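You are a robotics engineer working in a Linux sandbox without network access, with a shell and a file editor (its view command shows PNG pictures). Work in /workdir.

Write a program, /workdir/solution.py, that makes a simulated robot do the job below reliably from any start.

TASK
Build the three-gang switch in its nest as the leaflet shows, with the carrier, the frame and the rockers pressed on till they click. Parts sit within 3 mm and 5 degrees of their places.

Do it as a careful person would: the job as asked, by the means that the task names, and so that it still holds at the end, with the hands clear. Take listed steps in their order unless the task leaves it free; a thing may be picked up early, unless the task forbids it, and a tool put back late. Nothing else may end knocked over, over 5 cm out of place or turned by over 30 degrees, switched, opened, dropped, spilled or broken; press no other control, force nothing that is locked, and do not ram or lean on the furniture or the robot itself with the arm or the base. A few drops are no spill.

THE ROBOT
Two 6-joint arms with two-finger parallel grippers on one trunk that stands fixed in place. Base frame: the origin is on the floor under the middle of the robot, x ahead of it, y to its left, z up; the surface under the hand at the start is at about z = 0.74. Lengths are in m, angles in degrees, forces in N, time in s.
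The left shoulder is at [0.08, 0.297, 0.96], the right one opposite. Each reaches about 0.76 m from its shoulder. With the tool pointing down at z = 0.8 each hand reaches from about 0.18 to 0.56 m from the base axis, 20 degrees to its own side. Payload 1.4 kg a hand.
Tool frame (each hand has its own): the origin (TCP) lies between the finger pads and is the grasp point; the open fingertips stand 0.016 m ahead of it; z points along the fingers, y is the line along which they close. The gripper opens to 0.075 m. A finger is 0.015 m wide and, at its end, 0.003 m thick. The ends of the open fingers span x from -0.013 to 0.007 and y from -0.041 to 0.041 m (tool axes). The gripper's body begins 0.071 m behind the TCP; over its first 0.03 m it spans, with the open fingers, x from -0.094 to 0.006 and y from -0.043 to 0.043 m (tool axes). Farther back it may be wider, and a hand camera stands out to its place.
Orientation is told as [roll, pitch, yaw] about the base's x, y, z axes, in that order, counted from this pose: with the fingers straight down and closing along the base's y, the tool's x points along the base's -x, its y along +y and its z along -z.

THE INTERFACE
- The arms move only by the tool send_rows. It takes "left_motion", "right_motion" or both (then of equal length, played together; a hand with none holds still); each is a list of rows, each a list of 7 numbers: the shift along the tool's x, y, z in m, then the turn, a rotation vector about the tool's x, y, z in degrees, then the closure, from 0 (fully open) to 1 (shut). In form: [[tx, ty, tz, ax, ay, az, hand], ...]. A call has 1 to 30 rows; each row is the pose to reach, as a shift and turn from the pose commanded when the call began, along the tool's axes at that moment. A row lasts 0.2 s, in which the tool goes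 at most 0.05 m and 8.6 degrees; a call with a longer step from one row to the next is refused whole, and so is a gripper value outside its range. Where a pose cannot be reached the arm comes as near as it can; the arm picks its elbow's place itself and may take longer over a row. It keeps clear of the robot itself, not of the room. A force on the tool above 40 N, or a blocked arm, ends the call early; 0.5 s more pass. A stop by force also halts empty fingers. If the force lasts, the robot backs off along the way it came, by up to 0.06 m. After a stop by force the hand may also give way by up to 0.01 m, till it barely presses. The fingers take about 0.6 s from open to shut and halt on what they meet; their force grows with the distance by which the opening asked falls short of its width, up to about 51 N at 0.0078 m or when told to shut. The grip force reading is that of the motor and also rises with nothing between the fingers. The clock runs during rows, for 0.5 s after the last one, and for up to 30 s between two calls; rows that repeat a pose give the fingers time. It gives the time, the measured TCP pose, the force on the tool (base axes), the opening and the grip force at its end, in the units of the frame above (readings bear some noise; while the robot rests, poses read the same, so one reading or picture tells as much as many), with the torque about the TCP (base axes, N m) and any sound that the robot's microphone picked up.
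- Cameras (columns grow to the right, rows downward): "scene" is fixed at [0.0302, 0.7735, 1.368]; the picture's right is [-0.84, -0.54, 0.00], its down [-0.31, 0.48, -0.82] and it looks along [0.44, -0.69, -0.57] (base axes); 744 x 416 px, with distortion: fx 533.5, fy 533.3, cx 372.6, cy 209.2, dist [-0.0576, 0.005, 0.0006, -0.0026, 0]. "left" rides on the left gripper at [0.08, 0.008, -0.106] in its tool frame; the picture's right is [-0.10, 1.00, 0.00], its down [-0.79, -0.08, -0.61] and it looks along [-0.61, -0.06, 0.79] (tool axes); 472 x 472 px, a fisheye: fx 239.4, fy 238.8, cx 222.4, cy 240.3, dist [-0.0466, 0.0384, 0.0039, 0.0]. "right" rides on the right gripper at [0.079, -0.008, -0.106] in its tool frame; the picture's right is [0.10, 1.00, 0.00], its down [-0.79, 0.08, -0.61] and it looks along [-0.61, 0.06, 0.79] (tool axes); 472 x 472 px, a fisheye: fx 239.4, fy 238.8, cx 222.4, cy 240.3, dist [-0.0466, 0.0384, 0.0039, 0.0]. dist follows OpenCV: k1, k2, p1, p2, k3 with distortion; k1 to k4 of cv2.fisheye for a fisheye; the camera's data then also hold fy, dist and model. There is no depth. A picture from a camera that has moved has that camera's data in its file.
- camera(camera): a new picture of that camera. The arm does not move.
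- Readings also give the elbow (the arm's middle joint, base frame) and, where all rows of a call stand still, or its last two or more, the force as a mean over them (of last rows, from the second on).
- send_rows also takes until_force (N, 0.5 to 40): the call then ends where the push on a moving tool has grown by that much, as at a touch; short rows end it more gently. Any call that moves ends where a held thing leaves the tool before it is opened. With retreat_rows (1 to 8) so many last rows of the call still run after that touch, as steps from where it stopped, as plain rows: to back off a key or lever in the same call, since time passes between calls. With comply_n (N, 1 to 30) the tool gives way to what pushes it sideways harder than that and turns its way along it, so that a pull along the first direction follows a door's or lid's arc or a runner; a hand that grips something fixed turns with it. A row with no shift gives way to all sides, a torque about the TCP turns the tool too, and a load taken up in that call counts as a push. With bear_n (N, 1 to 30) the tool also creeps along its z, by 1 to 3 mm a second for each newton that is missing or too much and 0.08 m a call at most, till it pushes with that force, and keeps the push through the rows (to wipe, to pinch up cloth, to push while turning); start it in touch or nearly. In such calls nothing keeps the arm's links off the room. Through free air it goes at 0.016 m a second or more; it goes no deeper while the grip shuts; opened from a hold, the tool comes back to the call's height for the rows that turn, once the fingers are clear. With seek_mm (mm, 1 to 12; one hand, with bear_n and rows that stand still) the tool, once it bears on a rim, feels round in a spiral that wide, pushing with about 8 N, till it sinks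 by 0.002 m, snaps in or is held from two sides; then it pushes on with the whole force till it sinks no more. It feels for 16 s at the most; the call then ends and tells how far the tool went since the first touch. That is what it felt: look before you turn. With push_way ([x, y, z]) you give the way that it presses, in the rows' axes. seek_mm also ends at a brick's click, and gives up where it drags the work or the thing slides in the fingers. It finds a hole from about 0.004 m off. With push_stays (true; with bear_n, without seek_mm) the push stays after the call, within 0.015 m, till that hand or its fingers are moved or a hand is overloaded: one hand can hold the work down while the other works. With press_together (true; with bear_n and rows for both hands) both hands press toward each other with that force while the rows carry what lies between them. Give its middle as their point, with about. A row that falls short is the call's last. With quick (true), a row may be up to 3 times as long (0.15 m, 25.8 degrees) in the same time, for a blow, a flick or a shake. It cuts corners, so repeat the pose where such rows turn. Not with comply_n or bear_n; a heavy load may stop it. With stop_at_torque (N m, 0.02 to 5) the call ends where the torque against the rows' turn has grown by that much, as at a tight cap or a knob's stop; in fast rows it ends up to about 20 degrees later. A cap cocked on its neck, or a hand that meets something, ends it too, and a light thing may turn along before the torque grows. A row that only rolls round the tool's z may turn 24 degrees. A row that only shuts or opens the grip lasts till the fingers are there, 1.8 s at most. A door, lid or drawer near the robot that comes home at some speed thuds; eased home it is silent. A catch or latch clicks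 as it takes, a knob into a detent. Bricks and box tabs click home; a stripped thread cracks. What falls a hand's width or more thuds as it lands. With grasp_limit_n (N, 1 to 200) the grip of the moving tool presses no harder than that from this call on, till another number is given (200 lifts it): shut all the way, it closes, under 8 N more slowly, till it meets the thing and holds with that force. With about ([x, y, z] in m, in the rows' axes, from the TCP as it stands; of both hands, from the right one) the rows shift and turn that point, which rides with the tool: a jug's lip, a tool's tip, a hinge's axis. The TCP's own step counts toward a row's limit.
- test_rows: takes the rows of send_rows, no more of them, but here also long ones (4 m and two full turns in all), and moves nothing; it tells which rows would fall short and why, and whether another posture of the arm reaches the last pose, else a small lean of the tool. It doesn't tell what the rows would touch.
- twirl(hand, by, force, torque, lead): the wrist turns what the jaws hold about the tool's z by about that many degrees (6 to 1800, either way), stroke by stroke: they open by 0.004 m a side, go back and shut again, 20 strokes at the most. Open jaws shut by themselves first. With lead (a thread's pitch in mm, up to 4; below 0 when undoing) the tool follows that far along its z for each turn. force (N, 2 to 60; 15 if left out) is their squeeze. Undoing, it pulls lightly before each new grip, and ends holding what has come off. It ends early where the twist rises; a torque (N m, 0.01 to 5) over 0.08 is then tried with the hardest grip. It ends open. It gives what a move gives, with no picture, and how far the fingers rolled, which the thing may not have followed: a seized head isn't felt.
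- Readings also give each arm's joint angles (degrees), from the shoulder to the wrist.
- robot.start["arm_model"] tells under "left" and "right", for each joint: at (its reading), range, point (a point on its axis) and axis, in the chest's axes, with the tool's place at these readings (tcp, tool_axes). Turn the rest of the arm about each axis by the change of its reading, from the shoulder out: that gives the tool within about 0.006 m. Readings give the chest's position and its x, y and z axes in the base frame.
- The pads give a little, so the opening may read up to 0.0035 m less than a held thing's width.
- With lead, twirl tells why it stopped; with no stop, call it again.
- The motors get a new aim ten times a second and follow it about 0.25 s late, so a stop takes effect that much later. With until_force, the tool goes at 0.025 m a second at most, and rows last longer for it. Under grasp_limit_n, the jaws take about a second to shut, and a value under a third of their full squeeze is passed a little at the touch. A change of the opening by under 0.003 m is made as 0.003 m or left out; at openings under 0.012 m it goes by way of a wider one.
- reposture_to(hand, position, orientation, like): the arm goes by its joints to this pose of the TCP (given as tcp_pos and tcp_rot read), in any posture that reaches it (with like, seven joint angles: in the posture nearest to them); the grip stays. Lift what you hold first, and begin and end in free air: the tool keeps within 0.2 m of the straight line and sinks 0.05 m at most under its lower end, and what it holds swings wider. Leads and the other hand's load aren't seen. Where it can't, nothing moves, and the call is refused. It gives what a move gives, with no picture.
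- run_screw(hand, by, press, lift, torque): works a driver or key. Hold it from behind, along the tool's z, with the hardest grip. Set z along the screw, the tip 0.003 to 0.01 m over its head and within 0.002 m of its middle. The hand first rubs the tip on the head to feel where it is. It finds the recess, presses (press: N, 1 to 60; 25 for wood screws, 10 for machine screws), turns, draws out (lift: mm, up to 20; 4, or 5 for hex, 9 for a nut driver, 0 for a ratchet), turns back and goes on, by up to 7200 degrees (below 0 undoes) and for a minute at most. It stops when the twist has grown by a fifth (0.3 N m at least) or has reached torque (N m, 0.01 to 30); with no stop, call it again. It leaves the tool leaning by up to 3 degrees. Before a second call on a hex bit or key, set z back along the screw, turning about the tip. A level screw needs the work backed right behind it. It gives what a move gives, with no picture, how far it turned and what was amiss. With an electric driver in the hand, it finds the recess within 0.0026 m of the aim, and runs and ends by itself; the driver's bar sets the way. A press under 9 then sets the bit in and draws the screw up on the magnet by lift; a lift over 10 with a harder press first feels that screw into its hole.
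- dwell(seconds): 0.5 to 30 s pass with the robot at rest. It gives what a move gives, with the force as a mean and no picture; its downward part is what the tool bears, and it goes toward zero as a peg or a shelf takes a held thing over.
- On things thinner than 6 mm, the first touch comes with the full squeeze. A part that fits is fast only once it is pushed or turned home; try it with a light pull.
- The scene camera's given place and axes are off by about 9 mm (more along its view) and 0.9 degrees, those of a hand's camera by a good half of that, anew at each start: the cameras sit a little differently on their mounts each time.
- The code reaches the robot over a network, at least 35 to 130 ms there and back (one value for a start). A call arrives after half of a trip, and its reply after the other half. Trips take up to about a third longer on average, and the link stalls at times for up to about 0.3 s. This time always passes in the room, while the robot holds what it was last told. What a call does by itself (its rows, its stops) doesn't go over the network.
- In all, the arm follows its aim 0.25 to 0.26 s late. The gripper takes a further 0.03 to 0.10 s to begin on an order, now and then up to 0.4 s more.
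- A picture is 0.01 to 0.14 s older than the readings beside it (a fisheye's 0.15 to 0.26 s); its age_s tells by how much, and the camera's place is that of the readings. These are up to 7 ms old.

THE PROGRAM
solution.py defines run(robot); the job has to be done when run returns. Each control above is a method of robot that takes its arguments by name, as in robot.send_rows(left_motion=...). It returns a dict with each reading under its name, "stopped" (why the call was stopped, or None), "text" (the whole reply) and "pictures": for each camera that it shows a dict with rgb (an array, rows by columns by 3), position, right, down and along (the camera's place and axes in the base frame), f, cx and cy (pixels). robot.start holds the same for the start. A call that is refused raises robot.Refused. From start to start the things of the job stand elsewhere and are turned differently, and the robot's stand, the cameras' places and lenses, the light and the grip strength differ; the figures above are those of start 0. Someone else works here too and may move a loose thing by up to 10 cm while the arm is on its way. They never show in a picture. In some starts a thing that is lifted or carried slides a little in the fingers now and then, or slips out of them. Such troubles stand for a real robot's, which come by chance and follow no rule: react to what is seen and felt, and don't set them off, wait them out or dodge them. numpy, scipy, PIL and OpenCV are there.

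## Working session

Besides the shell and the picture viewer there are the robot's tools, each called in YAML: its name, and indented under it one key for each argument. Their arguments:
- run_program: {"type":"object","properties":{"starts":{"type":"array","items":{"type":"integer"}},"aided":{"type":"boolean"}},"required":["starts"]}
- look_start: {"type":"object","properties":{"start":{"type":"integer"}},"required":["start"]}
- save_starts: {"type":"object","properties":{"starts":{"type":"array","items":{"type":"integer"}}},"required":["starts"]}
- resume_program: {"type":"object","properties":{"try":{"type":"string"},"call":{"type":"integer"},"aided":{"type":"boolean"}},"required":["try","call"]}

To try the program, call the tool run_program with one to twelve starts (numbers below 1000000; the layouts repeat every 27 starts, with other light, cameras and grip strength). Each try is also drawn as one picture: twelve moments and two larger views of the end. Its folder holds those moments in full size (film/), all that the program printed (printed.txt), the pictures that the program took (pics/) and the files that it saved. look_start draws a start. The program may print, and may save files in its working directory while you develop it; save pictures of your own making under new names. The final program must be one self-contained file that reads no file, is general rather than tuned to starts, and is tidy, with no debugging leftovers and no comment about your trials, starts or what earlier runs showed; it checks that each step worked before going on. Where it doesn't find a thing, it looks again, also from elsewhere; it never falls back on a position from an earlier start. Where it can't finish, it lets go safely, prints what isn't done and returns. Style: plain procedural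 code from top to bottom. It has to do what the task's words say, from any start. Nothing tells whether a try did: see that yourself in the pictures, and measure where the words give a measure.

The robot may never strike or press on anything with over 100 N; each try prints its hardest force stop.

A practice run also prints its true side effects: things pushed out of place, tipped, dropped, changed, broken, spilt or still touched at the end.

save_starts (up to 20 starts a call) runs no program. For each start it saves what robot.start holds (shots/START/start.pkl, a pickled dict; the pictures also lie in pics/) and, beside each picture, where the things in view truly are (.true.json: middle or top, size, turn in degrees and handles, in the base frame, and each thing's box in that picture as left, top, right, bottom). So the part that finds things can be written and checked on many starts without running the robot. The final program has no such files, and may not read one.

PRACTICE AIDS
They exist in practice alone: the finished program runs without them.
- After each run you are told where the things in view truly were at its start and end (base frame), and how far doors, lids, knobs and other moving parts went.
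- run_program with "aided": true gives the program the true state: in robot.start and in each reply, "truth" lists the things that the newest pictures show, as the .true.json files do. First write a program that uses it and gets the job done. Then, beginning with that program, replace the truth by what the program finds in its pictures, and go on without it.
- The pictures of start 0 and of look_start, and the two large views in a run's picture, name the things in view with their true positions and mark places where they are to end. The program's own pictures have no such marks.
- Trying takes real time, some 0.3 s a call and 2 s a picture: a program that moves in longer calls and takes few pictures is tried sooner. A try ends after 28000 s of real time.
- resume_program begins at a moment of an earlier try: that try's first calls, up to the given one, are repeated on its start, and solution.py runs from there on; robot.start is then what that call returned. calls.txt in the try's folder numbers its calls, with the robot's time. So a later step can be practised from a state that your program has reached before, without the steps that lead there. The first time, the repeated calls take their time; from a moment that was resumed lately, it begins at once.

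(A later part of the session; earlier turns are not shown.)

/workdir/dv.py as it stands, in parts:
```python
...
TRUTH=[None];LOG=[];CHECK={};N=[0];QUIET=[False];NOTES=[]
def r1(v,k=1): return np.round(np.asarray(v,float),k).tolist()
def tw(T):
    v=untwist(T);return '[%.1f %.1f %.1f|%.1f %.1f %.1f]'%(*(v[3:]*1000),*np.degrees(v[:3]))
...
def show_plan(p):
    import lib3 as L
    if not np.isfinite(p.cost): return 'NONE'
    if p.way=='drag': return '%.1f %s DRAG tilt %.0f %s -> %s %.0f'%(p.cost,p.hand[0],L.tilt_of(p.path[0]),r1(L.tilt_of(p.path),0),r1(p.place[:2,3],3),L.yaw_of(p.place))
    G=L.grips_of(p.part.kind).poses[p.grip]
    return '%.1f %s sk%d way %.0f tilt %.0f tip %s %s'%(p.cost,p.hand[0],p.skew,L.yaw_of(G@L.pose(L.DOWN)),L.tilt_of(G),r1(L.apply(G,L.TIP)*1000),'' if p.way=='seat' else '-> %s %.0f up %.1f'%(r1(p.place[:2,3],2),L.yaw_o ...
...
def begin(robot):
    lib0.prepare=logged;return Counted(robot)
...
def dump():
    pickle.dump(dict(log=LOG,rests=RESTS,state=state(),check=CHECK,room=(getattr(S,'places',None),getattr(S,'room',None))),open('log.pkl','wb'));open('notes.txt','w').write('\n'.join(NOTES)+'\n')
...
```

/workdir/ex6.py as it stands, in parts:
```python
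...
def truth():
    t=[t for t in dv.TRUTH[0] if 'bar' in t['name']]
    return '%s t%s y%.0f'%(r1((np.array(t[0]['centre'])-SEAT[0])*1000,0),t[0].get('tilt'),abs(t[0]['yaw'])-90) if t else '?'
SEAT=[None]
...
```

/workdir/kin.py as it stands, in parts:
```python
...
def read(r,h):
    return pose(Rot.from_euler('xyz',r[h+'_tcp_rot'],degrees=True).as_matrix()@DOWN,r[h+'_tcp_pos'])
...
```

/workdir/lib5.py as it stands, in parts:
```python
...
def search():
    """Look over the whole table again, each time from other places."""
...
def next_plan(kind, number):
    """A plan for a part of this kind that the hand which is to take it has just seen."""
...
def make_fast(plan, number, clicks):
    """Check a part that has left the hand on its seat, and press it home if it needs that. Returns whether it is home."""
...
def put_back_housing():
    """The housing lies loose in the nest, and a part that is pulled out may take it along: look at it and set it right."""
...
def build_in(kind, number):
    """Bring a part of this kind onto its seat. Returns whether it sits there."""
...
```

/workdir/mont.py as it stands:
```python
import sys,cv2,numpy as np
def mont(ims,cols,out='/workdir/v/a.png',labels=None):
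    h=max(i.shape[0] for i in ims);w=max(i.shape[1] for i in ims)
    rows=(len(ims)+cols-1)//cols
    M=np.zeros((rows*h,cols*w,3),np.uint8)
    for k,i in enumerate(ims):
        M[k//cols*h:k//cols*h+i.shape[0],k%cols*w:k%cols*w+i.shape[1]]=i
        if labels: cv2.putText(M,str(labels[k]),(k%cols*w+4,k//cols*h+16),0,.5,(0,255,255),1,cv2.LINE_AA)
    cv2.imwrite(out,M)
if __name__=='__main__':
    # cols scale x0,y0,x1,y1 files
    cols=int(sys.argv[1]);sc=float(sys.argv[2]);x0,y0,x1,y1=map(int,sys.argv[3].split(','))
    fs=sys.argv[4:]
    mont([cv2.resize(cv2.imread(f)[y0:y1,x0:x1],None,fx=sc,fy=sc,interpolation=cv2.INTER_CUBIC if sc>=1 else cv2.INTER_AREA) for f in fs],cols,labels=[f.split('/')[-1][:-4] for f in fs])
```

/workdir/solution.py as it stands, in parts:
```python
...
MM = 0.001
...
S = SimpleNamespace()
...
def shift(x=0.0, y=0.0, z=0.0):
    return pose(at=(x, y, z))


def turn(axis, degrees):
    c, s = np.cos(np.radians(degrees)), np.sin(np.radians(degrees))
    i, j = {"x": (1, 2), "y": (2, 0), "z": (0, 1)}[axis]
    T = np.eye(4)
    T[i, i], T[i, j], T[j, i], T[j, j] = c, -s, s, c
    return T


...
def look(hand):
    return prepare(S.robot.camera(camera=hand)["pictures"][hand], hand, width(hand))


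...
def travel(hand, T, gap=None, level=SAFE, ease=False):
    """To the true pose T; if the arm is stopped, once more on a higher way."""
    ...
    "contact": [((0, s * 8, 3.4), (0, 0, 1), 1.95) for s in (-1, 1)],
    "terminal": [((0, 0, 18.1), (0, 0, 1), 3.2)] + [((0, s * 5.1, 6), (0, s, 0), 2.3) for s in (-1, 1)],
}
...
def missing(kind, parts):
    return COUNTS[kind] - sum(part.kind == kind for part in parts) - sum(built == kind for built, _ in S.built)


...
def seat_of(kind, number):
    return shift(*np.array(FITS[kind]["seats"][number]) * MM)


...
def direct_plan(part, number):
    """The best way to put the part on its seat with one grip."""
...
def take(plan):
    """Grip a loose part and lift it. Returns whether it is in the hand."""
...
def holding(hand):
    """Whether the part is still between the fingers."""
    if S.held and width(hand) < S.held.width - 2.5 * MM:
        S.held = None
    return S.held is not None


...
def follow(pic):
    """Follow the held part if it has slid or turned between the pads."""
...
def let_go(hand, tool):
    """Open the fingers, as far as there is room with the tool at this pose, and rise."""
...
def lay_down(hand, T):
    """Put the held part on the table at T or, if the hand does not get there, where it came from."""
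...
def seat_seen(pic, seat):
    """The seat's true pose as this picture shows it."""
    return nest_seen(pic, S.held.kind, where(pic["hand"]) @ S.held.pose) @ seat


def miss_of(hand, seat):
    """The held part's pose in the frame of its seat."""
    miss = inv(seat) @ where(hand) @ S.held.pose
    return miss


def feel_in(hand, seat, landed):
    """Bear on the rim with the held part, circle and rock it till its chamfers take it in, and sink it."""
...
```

```bash
cd /workdir; grep -n "def put_back_housing\|def shove_home\|def housing_seen\|def pose_in\|def pose_on_seat" lib?.py; cat chk.py; cat ev.sh; cat peek_dev.py
```

```text
lib4.py:485:def pose_in(pics, kind, seat):
lib4.py:501:def pose_on_seat(kind, number):
lib4.py:509:def shove_home(plan, miss):
lib4.py:518:def housing_seen(hand):
lib5.py:82:def put_back_housing():
"""close views of the nest from an unaided run: last before the carrier, last before the frame, last of all"""
import sys,os,glob,json,numpy as np,cv2
from lib2 import *
from mont import mont
ims=[];labels=[];num=lambda f:int(f.split('/')[-1].split('_')[0])
for spec in sys.argv[1:]:
    run,x,y=spec.split(',');nest=np.array([float(x),float(y),0.764]);d=glob.glob(f'runs/*start{run}')[-1];d=sorted(glob.glob(f'runs/*start{run}'))[-1];views=[]
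    for f in sorted(glob.glob(d+'/pics/*_[lr]*.json'),key=num):
        p=json.load(open(f))
        if 'position' not in p: continue
        T=given_pose(p);v=apply(inv(T),nest);u=project(p,v)
        if abs(norm(v)-.18)<.03 and 60<u[1]<190 and abs(u[0]-p['cx'])<75:
            im=cv2.imread(f[:-4]+'png');u=u.astype(int);c=im[max(u[1]-95,0):u[1]+95,u[0]-105:u[0]+105]
            views.append((num(f),cv2.resize(c,(210,190)),T[:3,0]))
    pairs=[(a,b) for a,b in zip(views,views[1:]) if 2<=b[0]-a[0]<=5 and abs(a[2][1])>.9 and abs(b[2][0])>.85]
    def shares(c):
        c=cv2.GaussianBlur(c,(0,0),1.5).astype(np.float32)[...,::-1];mat=np.median(np.vstack([c[:8].reshape(-1,3),c[-8:].reshape(-1,3)]),0)
        red,blue,light=chroma(c*MAT/mat);k=np.ones((7,7))
        cream=cv2.morphologyEx(np.uint8((light>.3)&(blue<-.05)&(blue>-.28)&(abs(red)<.12)),cv2.MORPH_OPEN,k)
        gold=cv2.morphologyEx(np.uint8((light>0)&(blue<-.3)&(red>0)),cv2.MORPH_OPEN,k)
        return cream.mean(),gold.mean()
    sh=np.array([shares(a[1]) for a,b in pairs])
    k=np.argmax(sh[:,0]>.1);m=k+np.argmax(sh[k:,1]>.06)
    print(run,len(pairs),k,m,[a[0] for a,b in pairs])
    chosen=[a for a,b in pairs] if os.environ.get('ALL') else (pairs[k-1][0],pairs[k-1][1],pairs[m-1][0],pairs[-1][0])
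    for c in chosen:
        z=1 if os.environ.get('ALL') else 1.5
        ims.append(cv2.resize((255*(c[1]/255.)**.8).astype(np.uint8),None,fx=z,fy=z,interpolation=cv2.INTER_CUBIC));labels.append(f'{run} {c[0]}')
mont(ims,8 if os.environ.get('ALL') else 4,labels=labels)
#!/bin/bash
# ev.sh run : only the noteworthy lines
for d in runs/$1*; do echo "#### $d"; python - $d <<'P'
import sys,re
L=[l.rstrip() for l in open(sys.argv[1]+'/notes.txt') if ' offer ' not in l]
seg=[];segs=[]
for l in L:
    seg.append(l)
    if l.startswith('== done') or l.startswith('== ready'): segs.append(seg);seg=[]
segs.append(seg)
for s in segs:
    if not s: continue
    if s[-1].startswith('== ready'):
        w=[l for l in s if re.search(r'mount 0\.[0-6]|nest 0\.[0-5]|STOP|stopped|reach',l)]
        if w: print('ready:',' | '.join(x[:70] for x in w))
        continue
    o=[];feel=0;last=None
    for l in s:
        w=l.split()
        if len(w)<2 or w[0]=='==': continue
        k=w[1]
        if k=='miss':
            if w[0]!=last: feel+=1
            last=w[0];continue
        if feel and k not in('held','nest','anchored'): o.append('f%d'%feel);feel=0
        if k=='close': o.append('c%s'%w[3][1:]+('' if 'up 1.0' in l else '^'+w[7]))
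        elif k=='PLAN': o.append('[%s]'%(w[4]+w[5]+(' '+w[6] if w[6]!='sk0' else '')+(' t'+w[w.index('tilt')+1])+('>' if '->' in l else '') if w[4]!='NONE' else 'NONE'))
        elif k=='pre': o.append('p'+w[2][1:])
        elif k=='off': o.append('w'+w[-1])
        elif k=='shut': o.append('s'+w[2][1:])
        elif k=='press' and 'snap' in l: o.append('snap'+w[2])
        elif k=='press' and w[2] in('28','32','48') : o.append('P'+w[2])
        elif k=='RESULT': o.append('=%s'%w[4])
        elif k=='SURVEY': o.append('SURVEY'+''.join(w[2:]))
        elif k=='REPLY' and 'snap' not in l: o.append('!'+' '.join(w[2:])[:38]+'@'+w[0])
        elif k in('laid','dragged','DROPPED','LOST'): o.append(k+'@'+w[0])
        elif k=='FOUND': o.append('FOUND%.2f@'%max(eval(l[l.index('['):l.index(']')+1]))+w[0])
        elif 'SLID' in l: o.append('SLID@'+w[0])
        elif k=='nest' and float(w[2])<.4: o.append('n'+w[2][1:])
    t=' '.join(o)
    if len(sys.argv)>2 or t.count('[')!=1 or re.search(r'f[3-9]|f1\d|!|SLID|DROP|P\d|n\.|[cps]\.[0-5]',t) or t.count('=')!=1: print(s[-1].split()[2] if s[-1].startswith('== done') else 'FAILED',s[0].split()[0],t)
P
done
import numpy as np
def run(robot):
    s=robot.start
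    for k in ('time_s','left_tcp_pos','left_tcp_rot','left_width','right_tcp_pos','right_tcp_rot','right_width'): print(k,s.get(k))
    hand='left' if s['left_tcp_pos'][0]>s['right_tcp_pos'][0] else 'right'
    for c in (hand,'scene'):
        out=robot.camera(camera=c)
        for t in out.get('truth') or []:
            if any(w in str(t.get('name',t)) for w in('bar','housing','nest')): print(c,t)
```

```bash
cd /workdir; cat > ex7.py <<'EOF'
"""deliberately pitched bars and displaced housings"""
import sys;sys.path.insert(0,'/workdir')
import dv,lib5,lib4,lib3
from lib5 import *
def truth(name):
    t=[t for t in dv.TRUTH[0] if name in t['name']]
    return '%s t%s y%.0f'%(t[0]['centre'],t[0].get('tilt'),t[0]['yaw']) if t else '?'
_pose_on_seat=lib5.pose_on_seat
def watched(kind,number):
    miss,views=_pose_on_seat(kind,number);print('    see',len(dv.LOG)-1,truth(kind),None if miss is None else tw(miss));return miss,views
lib5.pose_on_seat=watched
_seen=lib5.housing_seen
def watched2(hand):
    T,sc=_seen(hand);print('    housing',len(dv.LOG)-1,truth('housing'),'%.2f'%sc,tw(inv(S.nest@seat_of('housing',0))@T));return T,sc
lib5.housing_seen=watched2
def displace(dice):
    S.housed=False;T,sc=_seen(S.working)
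    plan=direct_plan(SimpleNamespace(kind='housing',pose=T),0);plan.way='off'
    if np.isfinite(plan.cost) and take(plan):
        d=[dice.uniform(-22,22),dice.uniform(-14,14)]*np.array(dice.choice([.25,1]));yaw=dice.uniform(-12,12)
        print('  displace',r1(d,0),'%.0f'%yaw,show_plan(plan))
        lay_down(plan.hand,S.nest@shift(*d*MM,7.4*MM)@turn('z',yaw)@plan.seat)
    else: print('  could not displace')
    S.loose=[p for p in S.loose if p.kind!='housing'];S.housed=True
def run(robot):
  try:
    dv.QUIET[0]=True
    def build():
        dice=np.random.default_rng(int(robot.start['left_tcp_pos'][0]*1e4))
        S.failed,S.detours=[],9
        for k in range(4):
            if missing('bar',S.loose): search()
            plan=next_plan('bar',0)
            if np.isinf(plan.cost): continue
            if take(plan):
                if plan.way=='seat': break
                lay_down(plan.hand,plan.place)
        else: print('no take');return
        hand,seat=plan.hand,plan.seat;print(show_plan(plan))
        for cycle in range(4):
            travel(hand,shift(z=0.0225)@S.nest@seat@inv(S.held.pose),ease=True)
            if not holding(hand): print('dropped');return
            pic=look(hand);follow(pic);seen=seat_seen(pic,seat);side=(-1)**cycle;bias=side*dice.uniform(1.5,3.5)
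            feel_in(hand,seen@shift(bias*MM,0,1.5*MM)@turn('y',-side*4),False)
            pic=look(hand);print('  bias %.1f'%bias,len(dv.LOG)-1,truth('bar'),tw(miss_of(hand,seat_seen(pic,seat))))
            let_go(hand,S.nest@seat@inv(S.held.pose))
            home=make_fast(plan,0,S.clicks);print('  home',home)
            if not home or cycle==3: break
            part=SimpleNamespace(kind='bar',pose=S.nest@seat)
            if not take(SimpleNamespace(**dict(vars(plan),part=part,skew=0,way='off'))): print('no retake');break
        if not home:
            S.failed=[(hand,'bar',np.eye(4))];put_back_housing();home=build_in('bar',0);print('rebuilt',home)
        if not home: return
        S.built.append(('bar',0))
        for cycle,more in enumerate([(),('contact',),('terminal',)]):
            for kind in more:
                if build_in(kind,0): S.built.append((kind,0))
            displace(dice);put_back_housing()
    lib5.build=build
    lib5.run(dv.begin(robot))
  finally: dv.dump()
EOF
cp ex7.py solution.py; python -c "import ast;ast.parse(open('ex7.py').read())"
```

```text
(no output)
```

run_program:
  starts: [601,415,600,603]
  aided: true

```text
start 601: the program crashed; ended at 888 s after 346 calls; force stops 0; side effects: gang housing is still touched; picture: runs/070_start601/film.png
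truly, at the start (base frame, m): common bar middle [0.541, -0.176, 0.749], turned 13.0 degrees; neon lamp block middle [0.518, 0.325, 0.749], turned -22.0 degrees; screw terminal middle [0.568, 0.084, 0.749], turned 122.0 degrees; seesaw contact middle [0.487, 0.363, 0.749], turned 57.0 degrees; plunger toggle middle [0.348, -0.039, 0.753], turned 118.0 degrees; screw terminal middle [0.6, 0.28, 0.749], turned -100.0 degrees; seesaw contact middle [0.512, 0.208, 0.749], turned 93.0 degrees; plunger toggle middle [0.731, -0.028, 0.753], turned 124.0 degrees; screw terminal middle [0.669, 0.154, 0.749], turned -42.0 degrees; seesaw contact middle [0.602, 0.238, 0.749], turned -146.0 degrees; plunger toggle middle [0.395, -0.016, 0.753], turned 38.0 degrees; toggle carrier middle [0.521, 0.45, 0.749], turned -20.0 degrees; gold frame middle [0.56, -0.274, 0.744], turned -128.0 degrees; white rocker middle [0.475, -0.114, 0.746], turned 173.0 degrees; white rocker middle [0.434, 0.063, 0.746], turned -49.0 degrees; white rocker middle [0.494, 0.116, 0.746], turned 8.0 degrees
truly, at the end (base frame, m): common bar middle [0.578, -0.023, 0.777], turned 90.0 degrees; neon lamp block middle [0.518, 0.325, 0.749], turned -22.0 degrees; screw terminal middle [0.568, 0.084, 0.749], turned 122.0 degrees; seesaw contact middle [0.487, 0.363, 0.749], turned 57.0 degrees; plunger toggle middle [0.348, -0.039, 0.753], turned 118.0 degrees; screw terminal middle [0.6, 0.28, 0.749], turned -100.0 degrees; seesaw contact middle [0.512, 0.208, 0.749], turned 93.0 degrees; plunger toggle middle [0.731, -0.028, 0.753], turned 124.0 degrees; screw terminal middle [0.669, 0.154, 0.749], turned -42.0 degrees; seesaw contact middle [0.561, 0.007, 0.777], turned -90.0 degrees; plunger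 toggle middle [0.395, -0.016, 0.753], turned 38.0 degrees; toggle carrier middle [0.521, 0.45, 0.749], turned -20.0 degrees; gold frame middle [0.56, -0.274, 0.744], turned -128.0 degrees; white rocker middle [0.475, -0.114, 0.746], turned 173.0 degrees; white rocker middle [0.434, 0.063, 0.746], turned -49.0 degrees; white rocker middle [0.494, 0.116, 0.746], turned 8.0 degrees
12.8 r sk0 way 0 tilt 51 tip [5.3, 0.0, 15.0] 
  bias 1.8 42 [0.586, -0.02, 0.764] t1 y90 [-1.1 0.9 2.5|0.4 -3.5 -0.6]
    see 45 [0.585, -0.02, 0.763] t0 y90 [0.1 -0.3 0.1|0.9 0.3 0.1]
  home True
  bias -3.5 48 [0.586, -0.032, 0.769] t10 y89 [-8.8 1.2 6.7|0.4 4.2 -0.5]
    see 51 [0.586, -0.031, 0.769] t10 y90 None
  home False
    housing 53 ? 0.66 [-0.5 -0.2 0.1|-0.2 0.1 -0.2]
    see 83 [0.585, -0.02, 0.763] t0 y90 [0.3 -0.3 0.3|0.9 -0.1 -0.4]
rebuilt True
  could not displace
    housing 87 ? 0.70 [0.2 -0.1 0.1|-0.4 0.1 -0.3]
    housing 91 ? 0.74 [0.3 -0.2 0.3|-0.3 0.1 -0.3]
    housing 95 ? 0.74 [0.3 -0.2 0.3|-0.2 0.0 -0.3]
    housing 113 ? 0.71 [0.2 -0.1 0.1|-0.3 0.1 -0.3]
    see 123 [0.487, 0.363, 0.749] t0 y57 [0.1 0.1 0.4|-0.0 0.2 -0.0]
Traceback (most recent call last):
  File "solution.py", line 60, in run
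    lib5.run(dv.begin(robot))
    ~~~~~~~~^^^^^^^^^^^^^^^^^
  File "/workdir/lib5.py", line 160, in run
    build()
    ~~~~~^^
  File "solution.py", line 58, in build
    displace(dice);put_back_housing()
    ~~~~~~~~^^^^^^
  File "solution.py", line 21, in displace
    print('  displace',r1(d,0),'%.0f'%yaw,show_plan(plan))
                                          ~~~~~~~~~^^^^^^
  File "/workdir/dv.py", line 22, in show_plan
    return '%.1f %s sk%d way %.0f tilt %.0f tip %s %s'%(p.cost,p.hand[0],p.skew,L.yaw_of(G@L.pose(L.DOWN)),L.tilt_of(G),r1(L.apply(G,L.TIP)*1000),'' if p.way=='seat' else '-> %s %.0f up %.1f'%(r1(p.place[:2,3],2),L.yaw_of(p.place),p.place[2,2]))
                                                                                                                                                                                                    ^^^^^^^
AttributeError: 'types.SimpleNamespace' object has no attribute 'place'

start 415: the program crashed; ended at 764 s after 288 calls; force stops 1, the hardest at 40 N; side effects: gang housing is still touched; picture: runs/070_start415/film.png
truly, at the start (base frame, m): common bar middle [0.527, 0.095, 0.749], turned 73.0 degrees; neon lamp block middle [0.646, 0.279, 0.749], turned 164.0 degrees; screw terminal middle [0.588, 0.291, 0.749], turned -17.0 degrees; seesaw contact middle [0.351, -0.134, 0.749], turned 30.0 degrees; plunger toggle middle [0.376, -0.069, 0.753], turned 161.0 degrees; screw terminal middle [0.5, 0.261, 0.749], turned 109.0 degrees; seesaw contact middle [0.479, 0.042, 0.749], turned 30.0 degrees; plunger toggle middle [0.393, -0.257, 0.753], turned 139.0 degrees; screw terminal middle [0.597, 0.067, 0.749], turned 168.0 degrees; seesaw contact middle [0.385,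 0.176, 0.749], turned -59.0 degrees; plunger toggle middle [0.539, -0.187, 0.753], turned 156.0 degrees; toggle carrier middle [0.663, 0.129, 0.749], turned -99.0 degrees; gold frame middle [0.559, -0.489, 0.752], turned -106.0 degrees; white rocker middle [0.682, -0.041, 0.746], turned -41.0 degrees; white rocker middle [0.609, -0.079, 0.746], turned 127.0 degrees; white rocker middle [0.471, -0.255, 0.746], turned 69.0 degrees
truly, at the end (base frame, m): common bar middle [0.53, -0.072, 0.784], turned -90.0 degrees; neon lamp block middle [0.646, 0.279, 0.749], turned 164.0 degrees; screw terminal middle [0.588, 0.291, 0.749], turned -17.0 degrees; seesaw contact middle [0.351, -0.134, 0.749], turned 30.0 degrees; plunger toggle middle [0.376, -0.069, 0.753], turned 161.0 degrees; screw terminal middle [0.5, 0.261, 0.749], turned 109.0 degrees; seesaw contact middle [0.479, 0.042, 0.749], turned 30.0 degrees; plunger toggle middle [0.393, -0.257, 0.753], turned 139.0 degrees; screw terminal middle [0.597, 0.067, 0.749], turned 168.0 degrees; seesaw contact middle [0.385, 0.176, 0.749], turned -59.0 degrees; plunger toggle middle [0.539, -0.187, 0.753], turned 156.0 degrees; toggle carrier middle [0.663, 0.129, 0.749], turned -99.0 degrees; gold frame middle [0.559, -0.489, 0.752], turned -106.0 degrees; white rocker middle [0.682, -0.041, 0.746], turned -41.0 degrees; white rocker middle [0.612, -0.079, 0.746], turned 127.0 degrees; white rocker middle [0.471, -0.255, 0.746], turned 69.0 degrees
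9.1 r sk0 way 0 tilt 36 tip [2.7, 0.0, 13.5] 
  bias 1.6 43 [0.536, -0.077, 0.771] t5 y89 [-2.4 0.7 5.9|-0.3 -3.1 -0.4]
    see 46 [0.536, -0.076, 0.768] t9 y90 None
  home False
    housing 48 ? 0.66 [0.5 0.2 0.3|0.6 -0.0 -0.0]
    housing 53 ? 0.80 [-2.5 -0.0 3.6|0.2 4.0 -0.3]
    housing 59 ? 0.79 [0.3 0.3 0.1|0.2 -0.0 -0.2]
    housing 77 ? 0.78 [0.2 0.2 0.0|0.1 0.1 -0.1]
    housing 84 ? 0.79 [0.2 0.3 0.0|0.1 -0.0 -0.2]
    housing 91 ? 0.80 [0.3 0.2 0.1|0.1 0.1 -0.2]
    see 101 [0.536, -0.07, 0.763] t0 y-90 [-0.2 -0.1 0.1|0.2 -0.0 -0.2]
rebuilt True
Traceback (most recent call last):
  File "solution.py", line 60, in run
    lib5.run(dv.begin(robot))
    ~~~~~~~~^^^^^^^^^^^^^^^^^
  File "/workdir/lib5.py", line 160, in run
    build()
    ~~~~~^^
  File "solution.py", line 58, in build
    displace(dice);put_back_housing()
    ~~~~~~~~^^^^^^
  File "solution.py", line 21, in displace
    print('  displace',r1(d,0),'%.0f'%yaw,show_plan(plan))
                                          ~~~~~~~~~^^^^^^
  File "/workdir/dv.py", line 22, in show_plan
    return '%.1f %s sk%d way %.0f tilt %.0f tip %s %s'%(p.cost,p.hand[0],p.skew,L.yaw_of(G@L.pose(L.DOWN)),L.tilt_of(G),r1(L.apply(G,L.TIP)*1000),'' if p.way=='seat' else '-> %s %.0f up %.1f'%(r1(p.place[:2,3],2),L.yaw_of(p.place),p.place[2,2]))
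                                                                                                                                                                                                    ^^^^^^^
AttributeError: 'types.SimpleNamespace' object has no attribute 'place'

start 600: the program crashed; ended at 443 s after 188 calls; force stops 0; side effects: gang housing is still touched; picture: runs/070_start600/film.png
truly, at the start (base frame, m): common bar middle [0.324, 0.401, 0.749], turned -30.0 degrees; neon lamp block middle [0.516, 0.197, 0.749], turned -120.0 degrees; screw terminal middle [0.452, 0.324, 0.749], turned -139.0 degrees; seesaw contact middle [0.452, -0.038, 0.749], turned 174.0 degrees; plunger toggle middle [0.53, -0.05, 0.753], turned 41.0 degrees; screw terminal middle [0.344, 0.133, 0.749], turned 170.0 degrees; seesaw contact middle [0.521, 0.255, 0.749], turned 124.0 degrees; plunger toggle middle [0.658, -0.251, 0.753], turned 87.0 degrees; screw terminal middle [0.602, 0.172, 0.749], turned 112.0 degrees; seesaw contact middle [0.477, 0.193, 0.749], turned 68.0 degrees; plunger toggle middle [0.466, -0.118, 0.753], turned 109.0 degrees; toggle carrier middle [0.48, 0.489, 0.749], turned 155.0 degrees; gold frame middle [0.342, 0.035, 0.75], turned -22.0 degrees; white rocker middle [0.353, -0.101, 0.746], turned 128.0 degrees; white rocker middle [0.432, -0.375, 0.746], turned 55.0 degrees; white rocker middle [0.345, 0.028, 0.746], turned 107.0 degrees
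truly, at the end (base frame, m): common bar middle [0.531, 0.083, 0.783], turned -90.0 degrees; neon lamp block middle [0.516, 0.197, 0.749], turned -120.0 degrees; screw terminal middle [0.452, 0.324, 0.749], turned -139.0 degrees; seesaw contact middle [0.452, -0.038, 0.749], turned 174.0 degrees; plunger toggle middle [0.53, -0.05, 0.753], turned 41.0 degrees; screw terminal middle [0.344, 0.133, 0.749], turned 170.0 degrees; seesaw contact middle [0.521, 0.255, 0.749], turned 124.0 degrees; screw terminal middle [0.602, 0.172, 0.749], turned 112.0 degrees; seesaw contact middle [0.477, 0.193, 0.749], turned 68.0 degrees; plunger toggle middle [0.466, -0.118, 0.753], turned 109.0 degrees; toggle carrier middle [0.48, 0.489, 0.749], turned 155.0 degrees; gold frame middle [0.342, 0.035, 0.75], turned -22.0 degrees; white rocker middle [0.353, -0.101, 0.746], turned 128.0 degrees; white rocker middle [0.432, -0.375, 0.746], turned 55.0 degrees; white rocker middle [0.345, 0.028, 0.746], turned 107.0 degrees; switch housing middle [0.513, 0.083, 0.777], turned -90.0 degrees
2.6 l sk0 way 180 tilt 15 tip [-2.7, 0.0, 12.0] 
  bias 3.5 42 [0.535, 0.08, 0.766] t4 y-90 [0.5 1.3 2.6|1.1 -4.1 -0.4]
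    see 45 [0.535, 0.081, 0.763] t0 y-90 [-0.4 -0.2 -0.1|0.3 -0.2 0.3]
  home True
  bias -2.6 48 [0.536, 0.08, 0.763] t2 y-90 [-1.3 1.4 -2.6|1.8 2.7 -0.6]
    see 51 [0.535, 0.081, 0.763] t0 y-90 [-0.3 -0.0 -0.0|0.2 -0.1 0.1]
  home True
  bias 2.6 54 [0.535, 0.081, 0.763] t0 y-90 [1.4 0.9 0.2|1.1 -3.7 -0.1]
    see 57 [0.535, 0.081, 0.763] t0 y-90 [-0.1 -0.4 -0.1|0.8 -0.2 0.1]
  home True
  bias -1.8 60 [0.536, 0.08, 0.763] t2 y-90 [-1.8 1.1 -2.1|1.8 3.3 -0.5]
    see 63 [0.536, 0.08, 0.763] t0 y-90 [-0.2 0.1 0.1|0.0 -0.1 0.1]
  home True
Traceback (most recent call last):
  File "solution.py", line 60, in run
    lib5.run(dv.begin(robot))
    ~~~~~~~~^^^^^^^^^^^^^^^^^
  File "/workdir/lib5.py", line 160, in run
    build()
    ~~~~~^^
  File "solution.py", line 58, in build
    displace(dice);put_back_housing()
    ~~~~~~~~^^^^^^
  File "solution.py", line 21, in displace
    print('  displace',r1(d,0),'%.0f'%yaw,show_plan(plan))
                                          ~~~~~~~~~^^^^^^
  File "/workdir/dv.py", line 22, in show_plan
    return '%.1f %s sk%d way %.0f tilt %.0f tip %s %s'%(p.cost,p.hand[0],p.skew,L.yaw_of(G@L.pose(L.DOWN)),L.tilt_of(G),r1(L.apply(G,L.TIP)*1000),'' if p.way=='seat' else '-> %s %.0f up %.1f'%(r1(p.place[:2,3],2),L.yaw_of(p.place),p.place[2,2]))
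                                                                                                                                                                                                    ^^^^^^^
AttributeError: 'types.SimpleNamespace' object has no attribute 'place'

start 603: the program crashed; ended at 414 s after 184 calls; force stops 0; side effects: gang housing is still touched; picture: runs/070_start603/film.png
truly, at the start (base frame, m): common bar middle [0.51, 0.555, 0.749], turned 119.0 degrees; neon lamp block middle [0.639, 0.235, 0.749], turned 142.0 degrees; screw terminal middle [0.593, 0.112, 0.749], turned -104.0 degrees; seesaw contact middle [0.407, 0.085, 0.749], turned 99.0 degrees; plunger toggle middle [0.427, 0.181, 0.753], turned 172.0 degrees; screw terminal middle [0.45, 0.045, 0.749], turned 5.0 degrees; seesaw contact middle [0.363, 0.142, 0.749], turned -15.0 degrees; plunger toggle middle [0.502, -0.143, 0.753], turned -117.0 degrees; screw terminal middle [0.514, 0.352, 0.749], turned -156.0 degrees; seesaw contact middle [0.299, 0.214, 0.749], turned -106.0 degrees; plunger toggle middle [0.603, -0.188, 0.753], turned 110.0 degrees; toggle carrier middle [0.371, 0.387, 0.749], turned -65.0 degrees; gold frame middle [0.372, -0.108, 0.744], turned 64.0 degrees; white rocker middle [0.64, 0.297, 0.746], turned -151.0 degrees; white rocker middle [0.657, 0.139, 0.746], turned -85.0 degrees; white rocker middle [0.535, -0.038, 0.746], turned -136.0 degrees
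truly, at the end (base frame, m): common bar middle [0.529, 0.137, 0.788], turned -88.0 degrees; neon lamp block middle [0.639, 0.235, 0.749], turned 142.0 degrees; screw terminal middle [0.593, 0.112, 0.749], turned -104.0 degrees; seesaw contact middle [0.407, 0.085, 0.749], turned 99.0 degrees; plunger toggle middle [0.427, 0.181, 0.753], turned 172.0 degrees; screw terminal middle [0.45, 0.045, 0.749], turned 5.0 degrees; seesaw contact middle [0.363, 0.142, 0.749], turned -15.0 degrees; plunger toggle middle [0.502, -0.143, 0.753], turned -117.0 degrees; screw terminal middle [0.514, 0.352, 0.749], turned -156.0 degrees; seesaw contact middle [0.299, 0.214, 0.749], turned -106.0 degrees; plunger toggle middle [0.603, -0.188, 0.753], turned 110.0 degrees; toggle carrier middle [0.371, 0.387, 0.749], turned -65.0 degrees; gold frame middle [0.372, -0.108, 0.744], turned 64.0 degrees; white rocker middle [0.64, 0.297, 0.746], turned -151.0 degrees; white rocker middle [0.657, 0.139, 0.746], turned -85.0 degrees; white rocker middle [0.535, -0.038, 0.746], turned -136.0 degrees
2.6 l sk0 way 0 tilt 15 tip [2.7, 0.0, 12.0] 
  bias 2.6 42 [0.535, 0.131, 0.764] t2 y-90 [0.5 -0.8 1.3|-0.6 -3.6 -0.4]
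    see 45 [0.535, 0.131, 0.763] t0 y-90 [-0.4 -0.4 -0.1|0.6 -0.3 0.1]
  home True
  bias -2.1 48 [0.535, 0.134, 0.767] t4 y-90 [-3.8 -0.4 2.7|-0.5 4.9 0.0]
    see 51 [0.535, 0.134, 0.767] t4 y-90 [-0.1 -0.3 -0.1|0.6 0.8 0.9]
  home True
  bias 3.1 54 [0.535, 0.13, 0.763] t1 y-90 [2.2 -0.4 -1.6|-1.2 -3.3 -0.6]
    see 57 [0.535, 0.13, 0.763] t0 y-90 [0.1 -0.4 -0.0|0.7 -0.3 0.1]
  home True
  bias -2.4 60 [0.535, 0.135, 0.768] t4 y-89 [1.2 -0.0 -1.7|-0.3 1.4 -0.4]
    see 63 [0.535, 0.134, 0.767] t5 y-89 [-0.2 0.1 -0.5|-0.2 0.3 0.9]
  home True
Traceback (most recent call last):
  File "solution.py", line 60, in run
    lib5.run(dv.begin(robot))
    ~~~~~~~~^^^^^^^^^^^^^^^^^
  File "/workdir/lib5.py", line 160, in run
    build()
    ~~~~~^^
  File "solution.py", line 58, in build
    displace(dice);put_back_housing()
    ~~~~~~~~^^^^^^
  File "solution.py", line 21, in displace
    print('  displace',r1(d,0),'%.0f'%yaw,show_plan(plan))
                                          ~~~~~~~~~^^^^^^
  File "/workdir/dv.py", line 22, in show_plan
    return '%.1f %s sk%d way %.0f tilt %.0f tip %s %s'%(p.cost,p.hand[0],p.skew,L.yaw_of(G@L.pose(L.DOWN)),L.tilt_of(G),r1(L.apply(G,L.TIP)*1000),'' if p.way=='seat' else '-> %s %.0f up %.1f'%(r1(p.place[:2,3],2),L.yaw_of(p.place),p.place[2,2]))
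                                                                                                                                                                                                    ^^^^^^^
AttributeError: 'types.SimpleNamespace' object has no attribute 'place'
```

```bash
cd /workdir; grep -v " offer " runs/070_start601/notes.txt | sed -n '/^2[0-9][0-9]\/8[3-9]/,$p' | cut -c1-220 | head -40; echo; grep -v " offer " runs/070_start415/notes.txt | grep -A32 "HOUSING" | cut -c1-200 | sed -n 1,75p
```

```text
224/83 nest 0.81
224/83 after [0.7, 0.69, 0.41, 0.31, 0.32, 0.31, 0.27, 0.37, 0.42, 0.56, 0.64, 0.48, 0.37] warm 0.75 [0.3 -0.3 0.3|0.9 -0.1 -0.4]
224/83 RESULT bar 0 0.3 0
226/84 nest 0.76
228/85 nest 0.74
228/85 HOUSING [('0.69', '[0.2 -0.0 0.0|-0.2 0.0 -0.3]'), ('0.69', '[0.2 -0.0 0.0|-0.2 0.0 -0.3]'), ('0.69', '[0.2 -0.0 0.0|-0.2 0.0 -0.3]')]
233/85 settle 1 [2.1, 1.4, 4.5] spare 14.2 t 584
234/85 settle 2 [-2.6, -1.5, -6.6] spare 16.4 t 588
235/85 settle 3 [0.9, 2.1, 4.5] spare 15.2 t 593
236/85 settle 4 [-1.8, -1.2, -3.5] spare 16.0 t 597
237/85 settle 5 [-2.1, -1.1, -6.5] spare 15.5 t 601
240/86 nest 0.68
242/87 nest 0.78
242/87 HOUSING [('0.70', '[0.2 -0.1 0.1|-0.4 0.1 -0.3]'), ('0.70', '[0.2 -0.1 0.1|-0.4 0.1 -0.3]'), ('0.70', '[0.2 -0.1 0.1|-0.4 0.1 -0.3]')]
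245/88 close contact 0.93 [0.606, 0.226] up 1.0 [0.002, -0.003, -0.0]
245/88 PLAN contact 0 4.2 l sk0 way -90 tilt 33 tip [-0.0, -2.8, 13.5] 
247/89 pre 0.32 [19.8 27.7 0.0|-0.0 -0.0 8.2]
249/90 nest 0.66
251/91 nest 0.76
251/91 HOUSING [('0.74', '[0.3 -0.2 0.3|-0.3 0.1 -0.3]'), ('0.74', '[0.3 -0.2 0.3|-0.3 0.1 -0.3]'), ('0.74', '[0.3 -0.2 0.3|-0.3 0.1 -0.3]')]
255/93 rests [0.04, 0.0, 0.0, 0.0]
255/93 close contact 0.00 [0.608, 0.223] up 1.0 [0.0, 0.0, 0.0]
255/93 PLAN contact 0 NONE
257/94 nest 0.64
259/95 nest 0.76
259/95 HOUSING [('0.74', '[0.3 -0.2 0.3|-0.2 0.0 -0.3]'), ('0.74', '[0.3 -0.2 0.3|-0.2 0.0 -0.3]'), ('0.74', '[0.3 -0.2 0.3|-0.2 0.0 -0.3]')]
262/96 nest 0.80
264/97 nest 0.71
294/111 SURVEY []
296/112 nest 0.76
298/113 nest 0.75
298/113 HOUSING [('0.71', '[0.2 -0.1 0.1|-0.3 0.1 -0.3]'), ('0.71', '[0.2 -0.1 0.1|-0.3 0.1 -0.3]'), ('0.71', '[0.2 -0.1 0.1|-0.3 0.1 -0.3]')]
303/115 rests [0.9, 0.42, 0.61, 0.44]
303/115 close contact 0.86 [0.672, 0.272] up 1.0 [0.003, -0.001, -0.0]
303/115 PLAN contact 0 6.2 l sk0 way -90 tilt 33 tip [-0.0, -2.8, 13.5] 
305/116 pre 0.89 [0.0 0.6 -0.6|0.1 -0.1 -0.5]
309/116 off [-0.4, 0.9, -1.9] jump [0.1, 0.0, 0.0] w -1.1
310/117 shut 0.73 [1.8 0.0 -1.2|0.0 -0.1 -0.0]
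== held contact0 call 311 t 783
314/118 held 0.82 0.40 0.58 [-0.4 -0.0 -0.2|-0.0 -2.0 -0.0] 

116/48 HOUSING [('0.66', '[0.5 0.2 0.3|0.6 -0.0 -0.0]'), ('0.66', '[0.5 0.2 0.3|0.6 -0.0 -0.0]'), ('0.66', '[0.6 0.2 0.3|0.6 -0.0 -0.0]')]
119/49 nest 0.67
121/50 nest 0.67
121/50 FOUND bar [1.04, 1.03, 0.98, 0.86] [0.534, -0.066, 0.769] up 0.98
121/50 PLAN bar 0 6.3 r sk0 way 180 tilt 45 tip [-5.3, 0.0, 13.5] -> [0.38, 0.04] -135 up 1.0
127/50 settle 1 [-1.7, -0.3, -3.0] spare 13.2 t 314
128/50 settle 2 [0.6, 0.8, 2.2] spare 11.6 t 319
128/50 settle 2 [0.6, 0.8, 2.2] spare 11.6 t 319
129/50 REPLY stopped in row 1 (right hand): the force on the tool passed its limit at 40 N (the readings are from after the stop); the commanded pose is now the measured one
129/50 AT [0.538, -0.078, 0.784] force [-0.3, -0.1, -0.2] spare 11.6 rows 3 take
129/50 off [0.6, 0.8, 2.2] jump [1.8, -0.9, 1.0] w 5.0
130/51 shut 0.67 [0.2 0.3 -0.5|-0.4 -0.3 -0.2]
130/51 AWRY
131/51 DROPPED bar [0.535, -0.07, 0.806]
137/52 nest 0.75
139/53 nest 0.71
139/53 HOUSING [('0.80', '[-2.5 -0.0 3.6|0.2 4.0 -0.3]'), ('0.80', '[-2.5 -0.0 3.6|0.2 4.0 -0.2]'), ('0.80', '[-2.5 -0.0 3.6|0.2 4.0 -0.2]')]
139/53 PLAN housing 3.1 r sk0 way 180 tilt 15 tip [0.0, 0.0, 9.5] 
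143/53 settle 1 [0.5, 0.4, 1.4] spare 34.1 t 368
143/53 settle 1 [0.5, 0.4, 1.4] spare 34.1 t 368
144/53 off [0.5, 0.4, 1.4] jump [-0.4, -0.5, -0.0] w -1.2
145/54 shut 0.70 [-1.2 0.2 0.1|-0.2 -0.2 -0.3]
148/55 held 0.76 [0.4 -0.0 0.2|-0.2 -0.9 -0.5]
148/55 nest 0.96
151/56 nest 0.95
151/56 miss [0.0 -1.0 0.5|-0.4 -0.5 0.2]
151/56 held 0.72 [-0.2 -0.1 -0.0|-0.3 0.7 0.1]
151/56 miss [-0.2 -1.1 0.4|-0.6 0.2 0.3]
153/57 nest 0.96
153/57 miss [0.9 0.1 0.7|-0.3 -0.6 -0.1]
153/57 held 0.72 [-0.1 -0.0 0.0|-0.0 0.6 0.0]
153/57 miss [0.8 0.1 0.7|-0.3 0.0 -0.1]
155/57 gap +20
158/58 nest 0.76
160/59 nest 0.78
160/59 HOUSING [('0.79', '[0.3 0.3 0.1|0.2 -0.0 -0.2]'), ('0.79', '[0.3 0.3 0.1|0.2 -0.0 -0.2]'), ('0.79', '[0.3 0.3 0.1|0.2 -0.0 -0.2]')]
163/60 nest 0.78
165/61 nest 0.76
165/61 FOUND bar [0.94, 0.92, 0.93, 0.88] [0.578, -0.067, 0.75] up -0.99
194/75 SURVEY []
196/76 nest 0.79
198/77 nest 0.78
198/77 HOUSING [('0.78', '[0.2 0.2 0.0|0.1 0.1 -0.1]'), ('0.78', '[0.2 0.2 0.0|0.1 0.1 -0.1]'), ('0.78', '[0.2 0.2 0.0|0.1 0.1 -0.1]')]
202/79 rests [0.66, 0.41, 0.76]
202/79 close bar 0.72 [0.578, -0.067] up -1.0 [0.003, -0.001, 0.0]
202/79 PLAN bar 0 26.8 r sk0 way 90 tilt -141 tip [0.0, 2.2, 9.0] -> [0.3, -0.21] -165 up -0.5
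205/80 pre 0.65 [1.7 -0.0 -0.7|-0.2 0.1 -0.9]
207/80 settle 1 [0.2, 0.4, 1.3] spare 75.1 t 536
207/80 settle 1 [0.2, 0.4, 1.3] spare 75.1 t 536
209/80 settle 1 [-0.1, -0.0, -0.4] spare 76.0 t 545
209/80 settle 1 [-0.1, -0.0, -0.4] spare 76.0 t 545
210/80 off [-0.1, -0.0, -0.4] jump [0.4, -0.4, 0.0] w -1.1
211/81 shut 0.41 [-2.4 0.0 2.4|-0.1 0.1 0.1]
215/82 held 0.38 0.06 0.81 [3.3 0.2 -2.0|-0.1 1.2 0.2] SLID
216/82 laid [-2.4 -0.3 -1.4|-0.5 -0.2 0.3]
218/82 gap +4
221/83 nest 0.79
223/84 nest 0.76
223/84 HOUSING [('0.79', '[0.2 0.3 0.0|0.1 -0.0 -0.2]'), ('0.79', '[0.2 0.3 0.0|0.1 -0.0 -0.2]'), ('0.79', '[0.2 0.3 0.0|0.1 -0.0 -0.2]')]
227/86 rests [0.49, 0.85, 0.44]
227/86 close bar 0.81 [0.302, -0.219] up 0.0 [-0.001, 0.004, -0.004]
227/86 PLAN bar 0 15.8 r sk0 way 90 tilt 57 tip [-0.0, -2.2, 6.0] -> [0.38, 0.04] -90 up 1.0
230/87 pre 0.72 [0.2 -0.4 -4.1|-0.0 0.0 0.0]
232/87 settle 1 [1.1, -0.3, 0.8] spare 242.3 t 613
233/87 settle 2 [-0.2, -0.1, -0.4] spare 243.1 t 617
233/87 settle 2 [-0.2, -0.1, -0.4] spare 243.1 t 617
235/87 off [-0.0, -0.1, -0.1] jump [0.3, 0.1, 0.1] w -1.1
236/88 shut 0.60 [-0.7 0.0 -0.8|0.0 0.0 -0.0]
240/89 held 0.77 0.67 0.70 [-1.0 0.0 1.7|-0.2 -2.1 0.2] 
241/89 laid [-0.5 0.8 2.2|-0.0 0.3 0.3]
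243/89 gap +4
246/90 nest 0.78
248/91 nest 0.79
248/91 HOUSING [('0.80', '[0.3 0.2 0.1|0.1 0.1 -0.2]'), ('0.80', '[0.3 0.2 0.1|0.1 0.1 -0.2]'), ('0.80', '[0.3 0.2 0.1|0.1 0.1 -0.2]')]
252/93 rests [0.82, 0.29, 0.72]
```

```bash
cd /workdir; cat > t67.py <<'EOF'
import glob,re,numpy as np
rows=[];fails=[]
for f in sorted(glob.glob('runs/0[5-7]*/notes.txt')):
    if int(f[5:8])<55: continue
    L=[l for l in open(f) if ' offer ' not in l];last=None
    for i,l in enumerate(L):
        m=re.search(r'settle (\d+) (\[.*\]) spare ([\d.-]+)',l)
        if m:
            k=(l.split()[0])
            if k!=last: rows.append((int(m[1]),*eval(m[2]),float(m[3])))
            last=k
            if i+1<len(L) and not re.search(r'settle| off |caught',L[i+1]): fails.append((f[5:-10],int(m[1]),m[2],m[3],L[i+1].split()[1]))
R=np.array(rows)
for a,b in((0,8),(8,13),(13,18),(18,25),(25,40),(40,80),(80,300)):
    s=R[(R[:,4]>=a)&(R[:,4]<b)];print(a,b,len(s),np.round(np.sqrt((s[:,1:4]**2).mean(0)),1),'first',(s[:,0]==1).sum(),'fifth',(s[:,0]==5).sum())
for f in fails: print(f)
EOF
python t67.py
```

```text
0 8 182 [2.8 1.1 5.5] first 41 fifth 22
8 13 169 [1.4 0.9 3.3] first 59 fifth 7
13 18 205 [1.3 0.8 3.1] first 77 fifth 18
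18 25 92 [1.  0.6 2.2] first 33 fifth 6
25 40 74 [1.  0.8 2. ] first 38 fifth 0
40 80 141 [1.  0.6 1.5] first 72 fifth 1
80 300 378 [0.9 0.7 1.4] first 259 fifth 0
('055_start290', 5, '[-1.5, 0.2, -4.2]', '13.4', 'rests')
('055_start304', 2, '[2.4, -0.9, 7.6]', '157.2', 'rests')
('056_start313', 3, '[4.1, -1.7, 6.8]', '109.3', 'nest')
('056_start313', 2, '[2.0, 3.1, 7.0]', '168.8', 'rests')
('056_start318', 5, '[-0.2, -1.9, -5.5]', '13.7', 'rests')
('056_start318', 5, '[-1.3, -0.6, -5.0]', '15.9', 'rests')
('063_start439', 1, '[-15.2, -5.4, -7.9]', '2.7', 'REPLY')
('063_start439', 7, '[-6.8, -2.7, 1.5]', '3.7', 'REPLY')
('064_start448', 1, '[2.3, 0.3, 11.9]', '2.7', 'REPLY')
('064_start450', 5, '[-3.2, -1.8, -6.4]', '14.3', 'rests')
('064_start450', 5, '[3.1, 2.0, 6.9]', '15.6', 'rests')
('064_start451', 5, '[-0.5, -1.1, -5.6]', '12.1', 'rests')
('064_start451', 13, '[-1.8, -0.4, -7.8]', '4.4', 'rests')
('064_start451', 5, '[-4.2, -1.0, -8.8]', '14.5', 'rests')
('070_start415', 2, '[0.6, 0.8, 2.2]', '11.6', 'REPLY')
('070_start601', 5, '[-2.1, -1.1, -6.5]', '15.5', 'nest')
```

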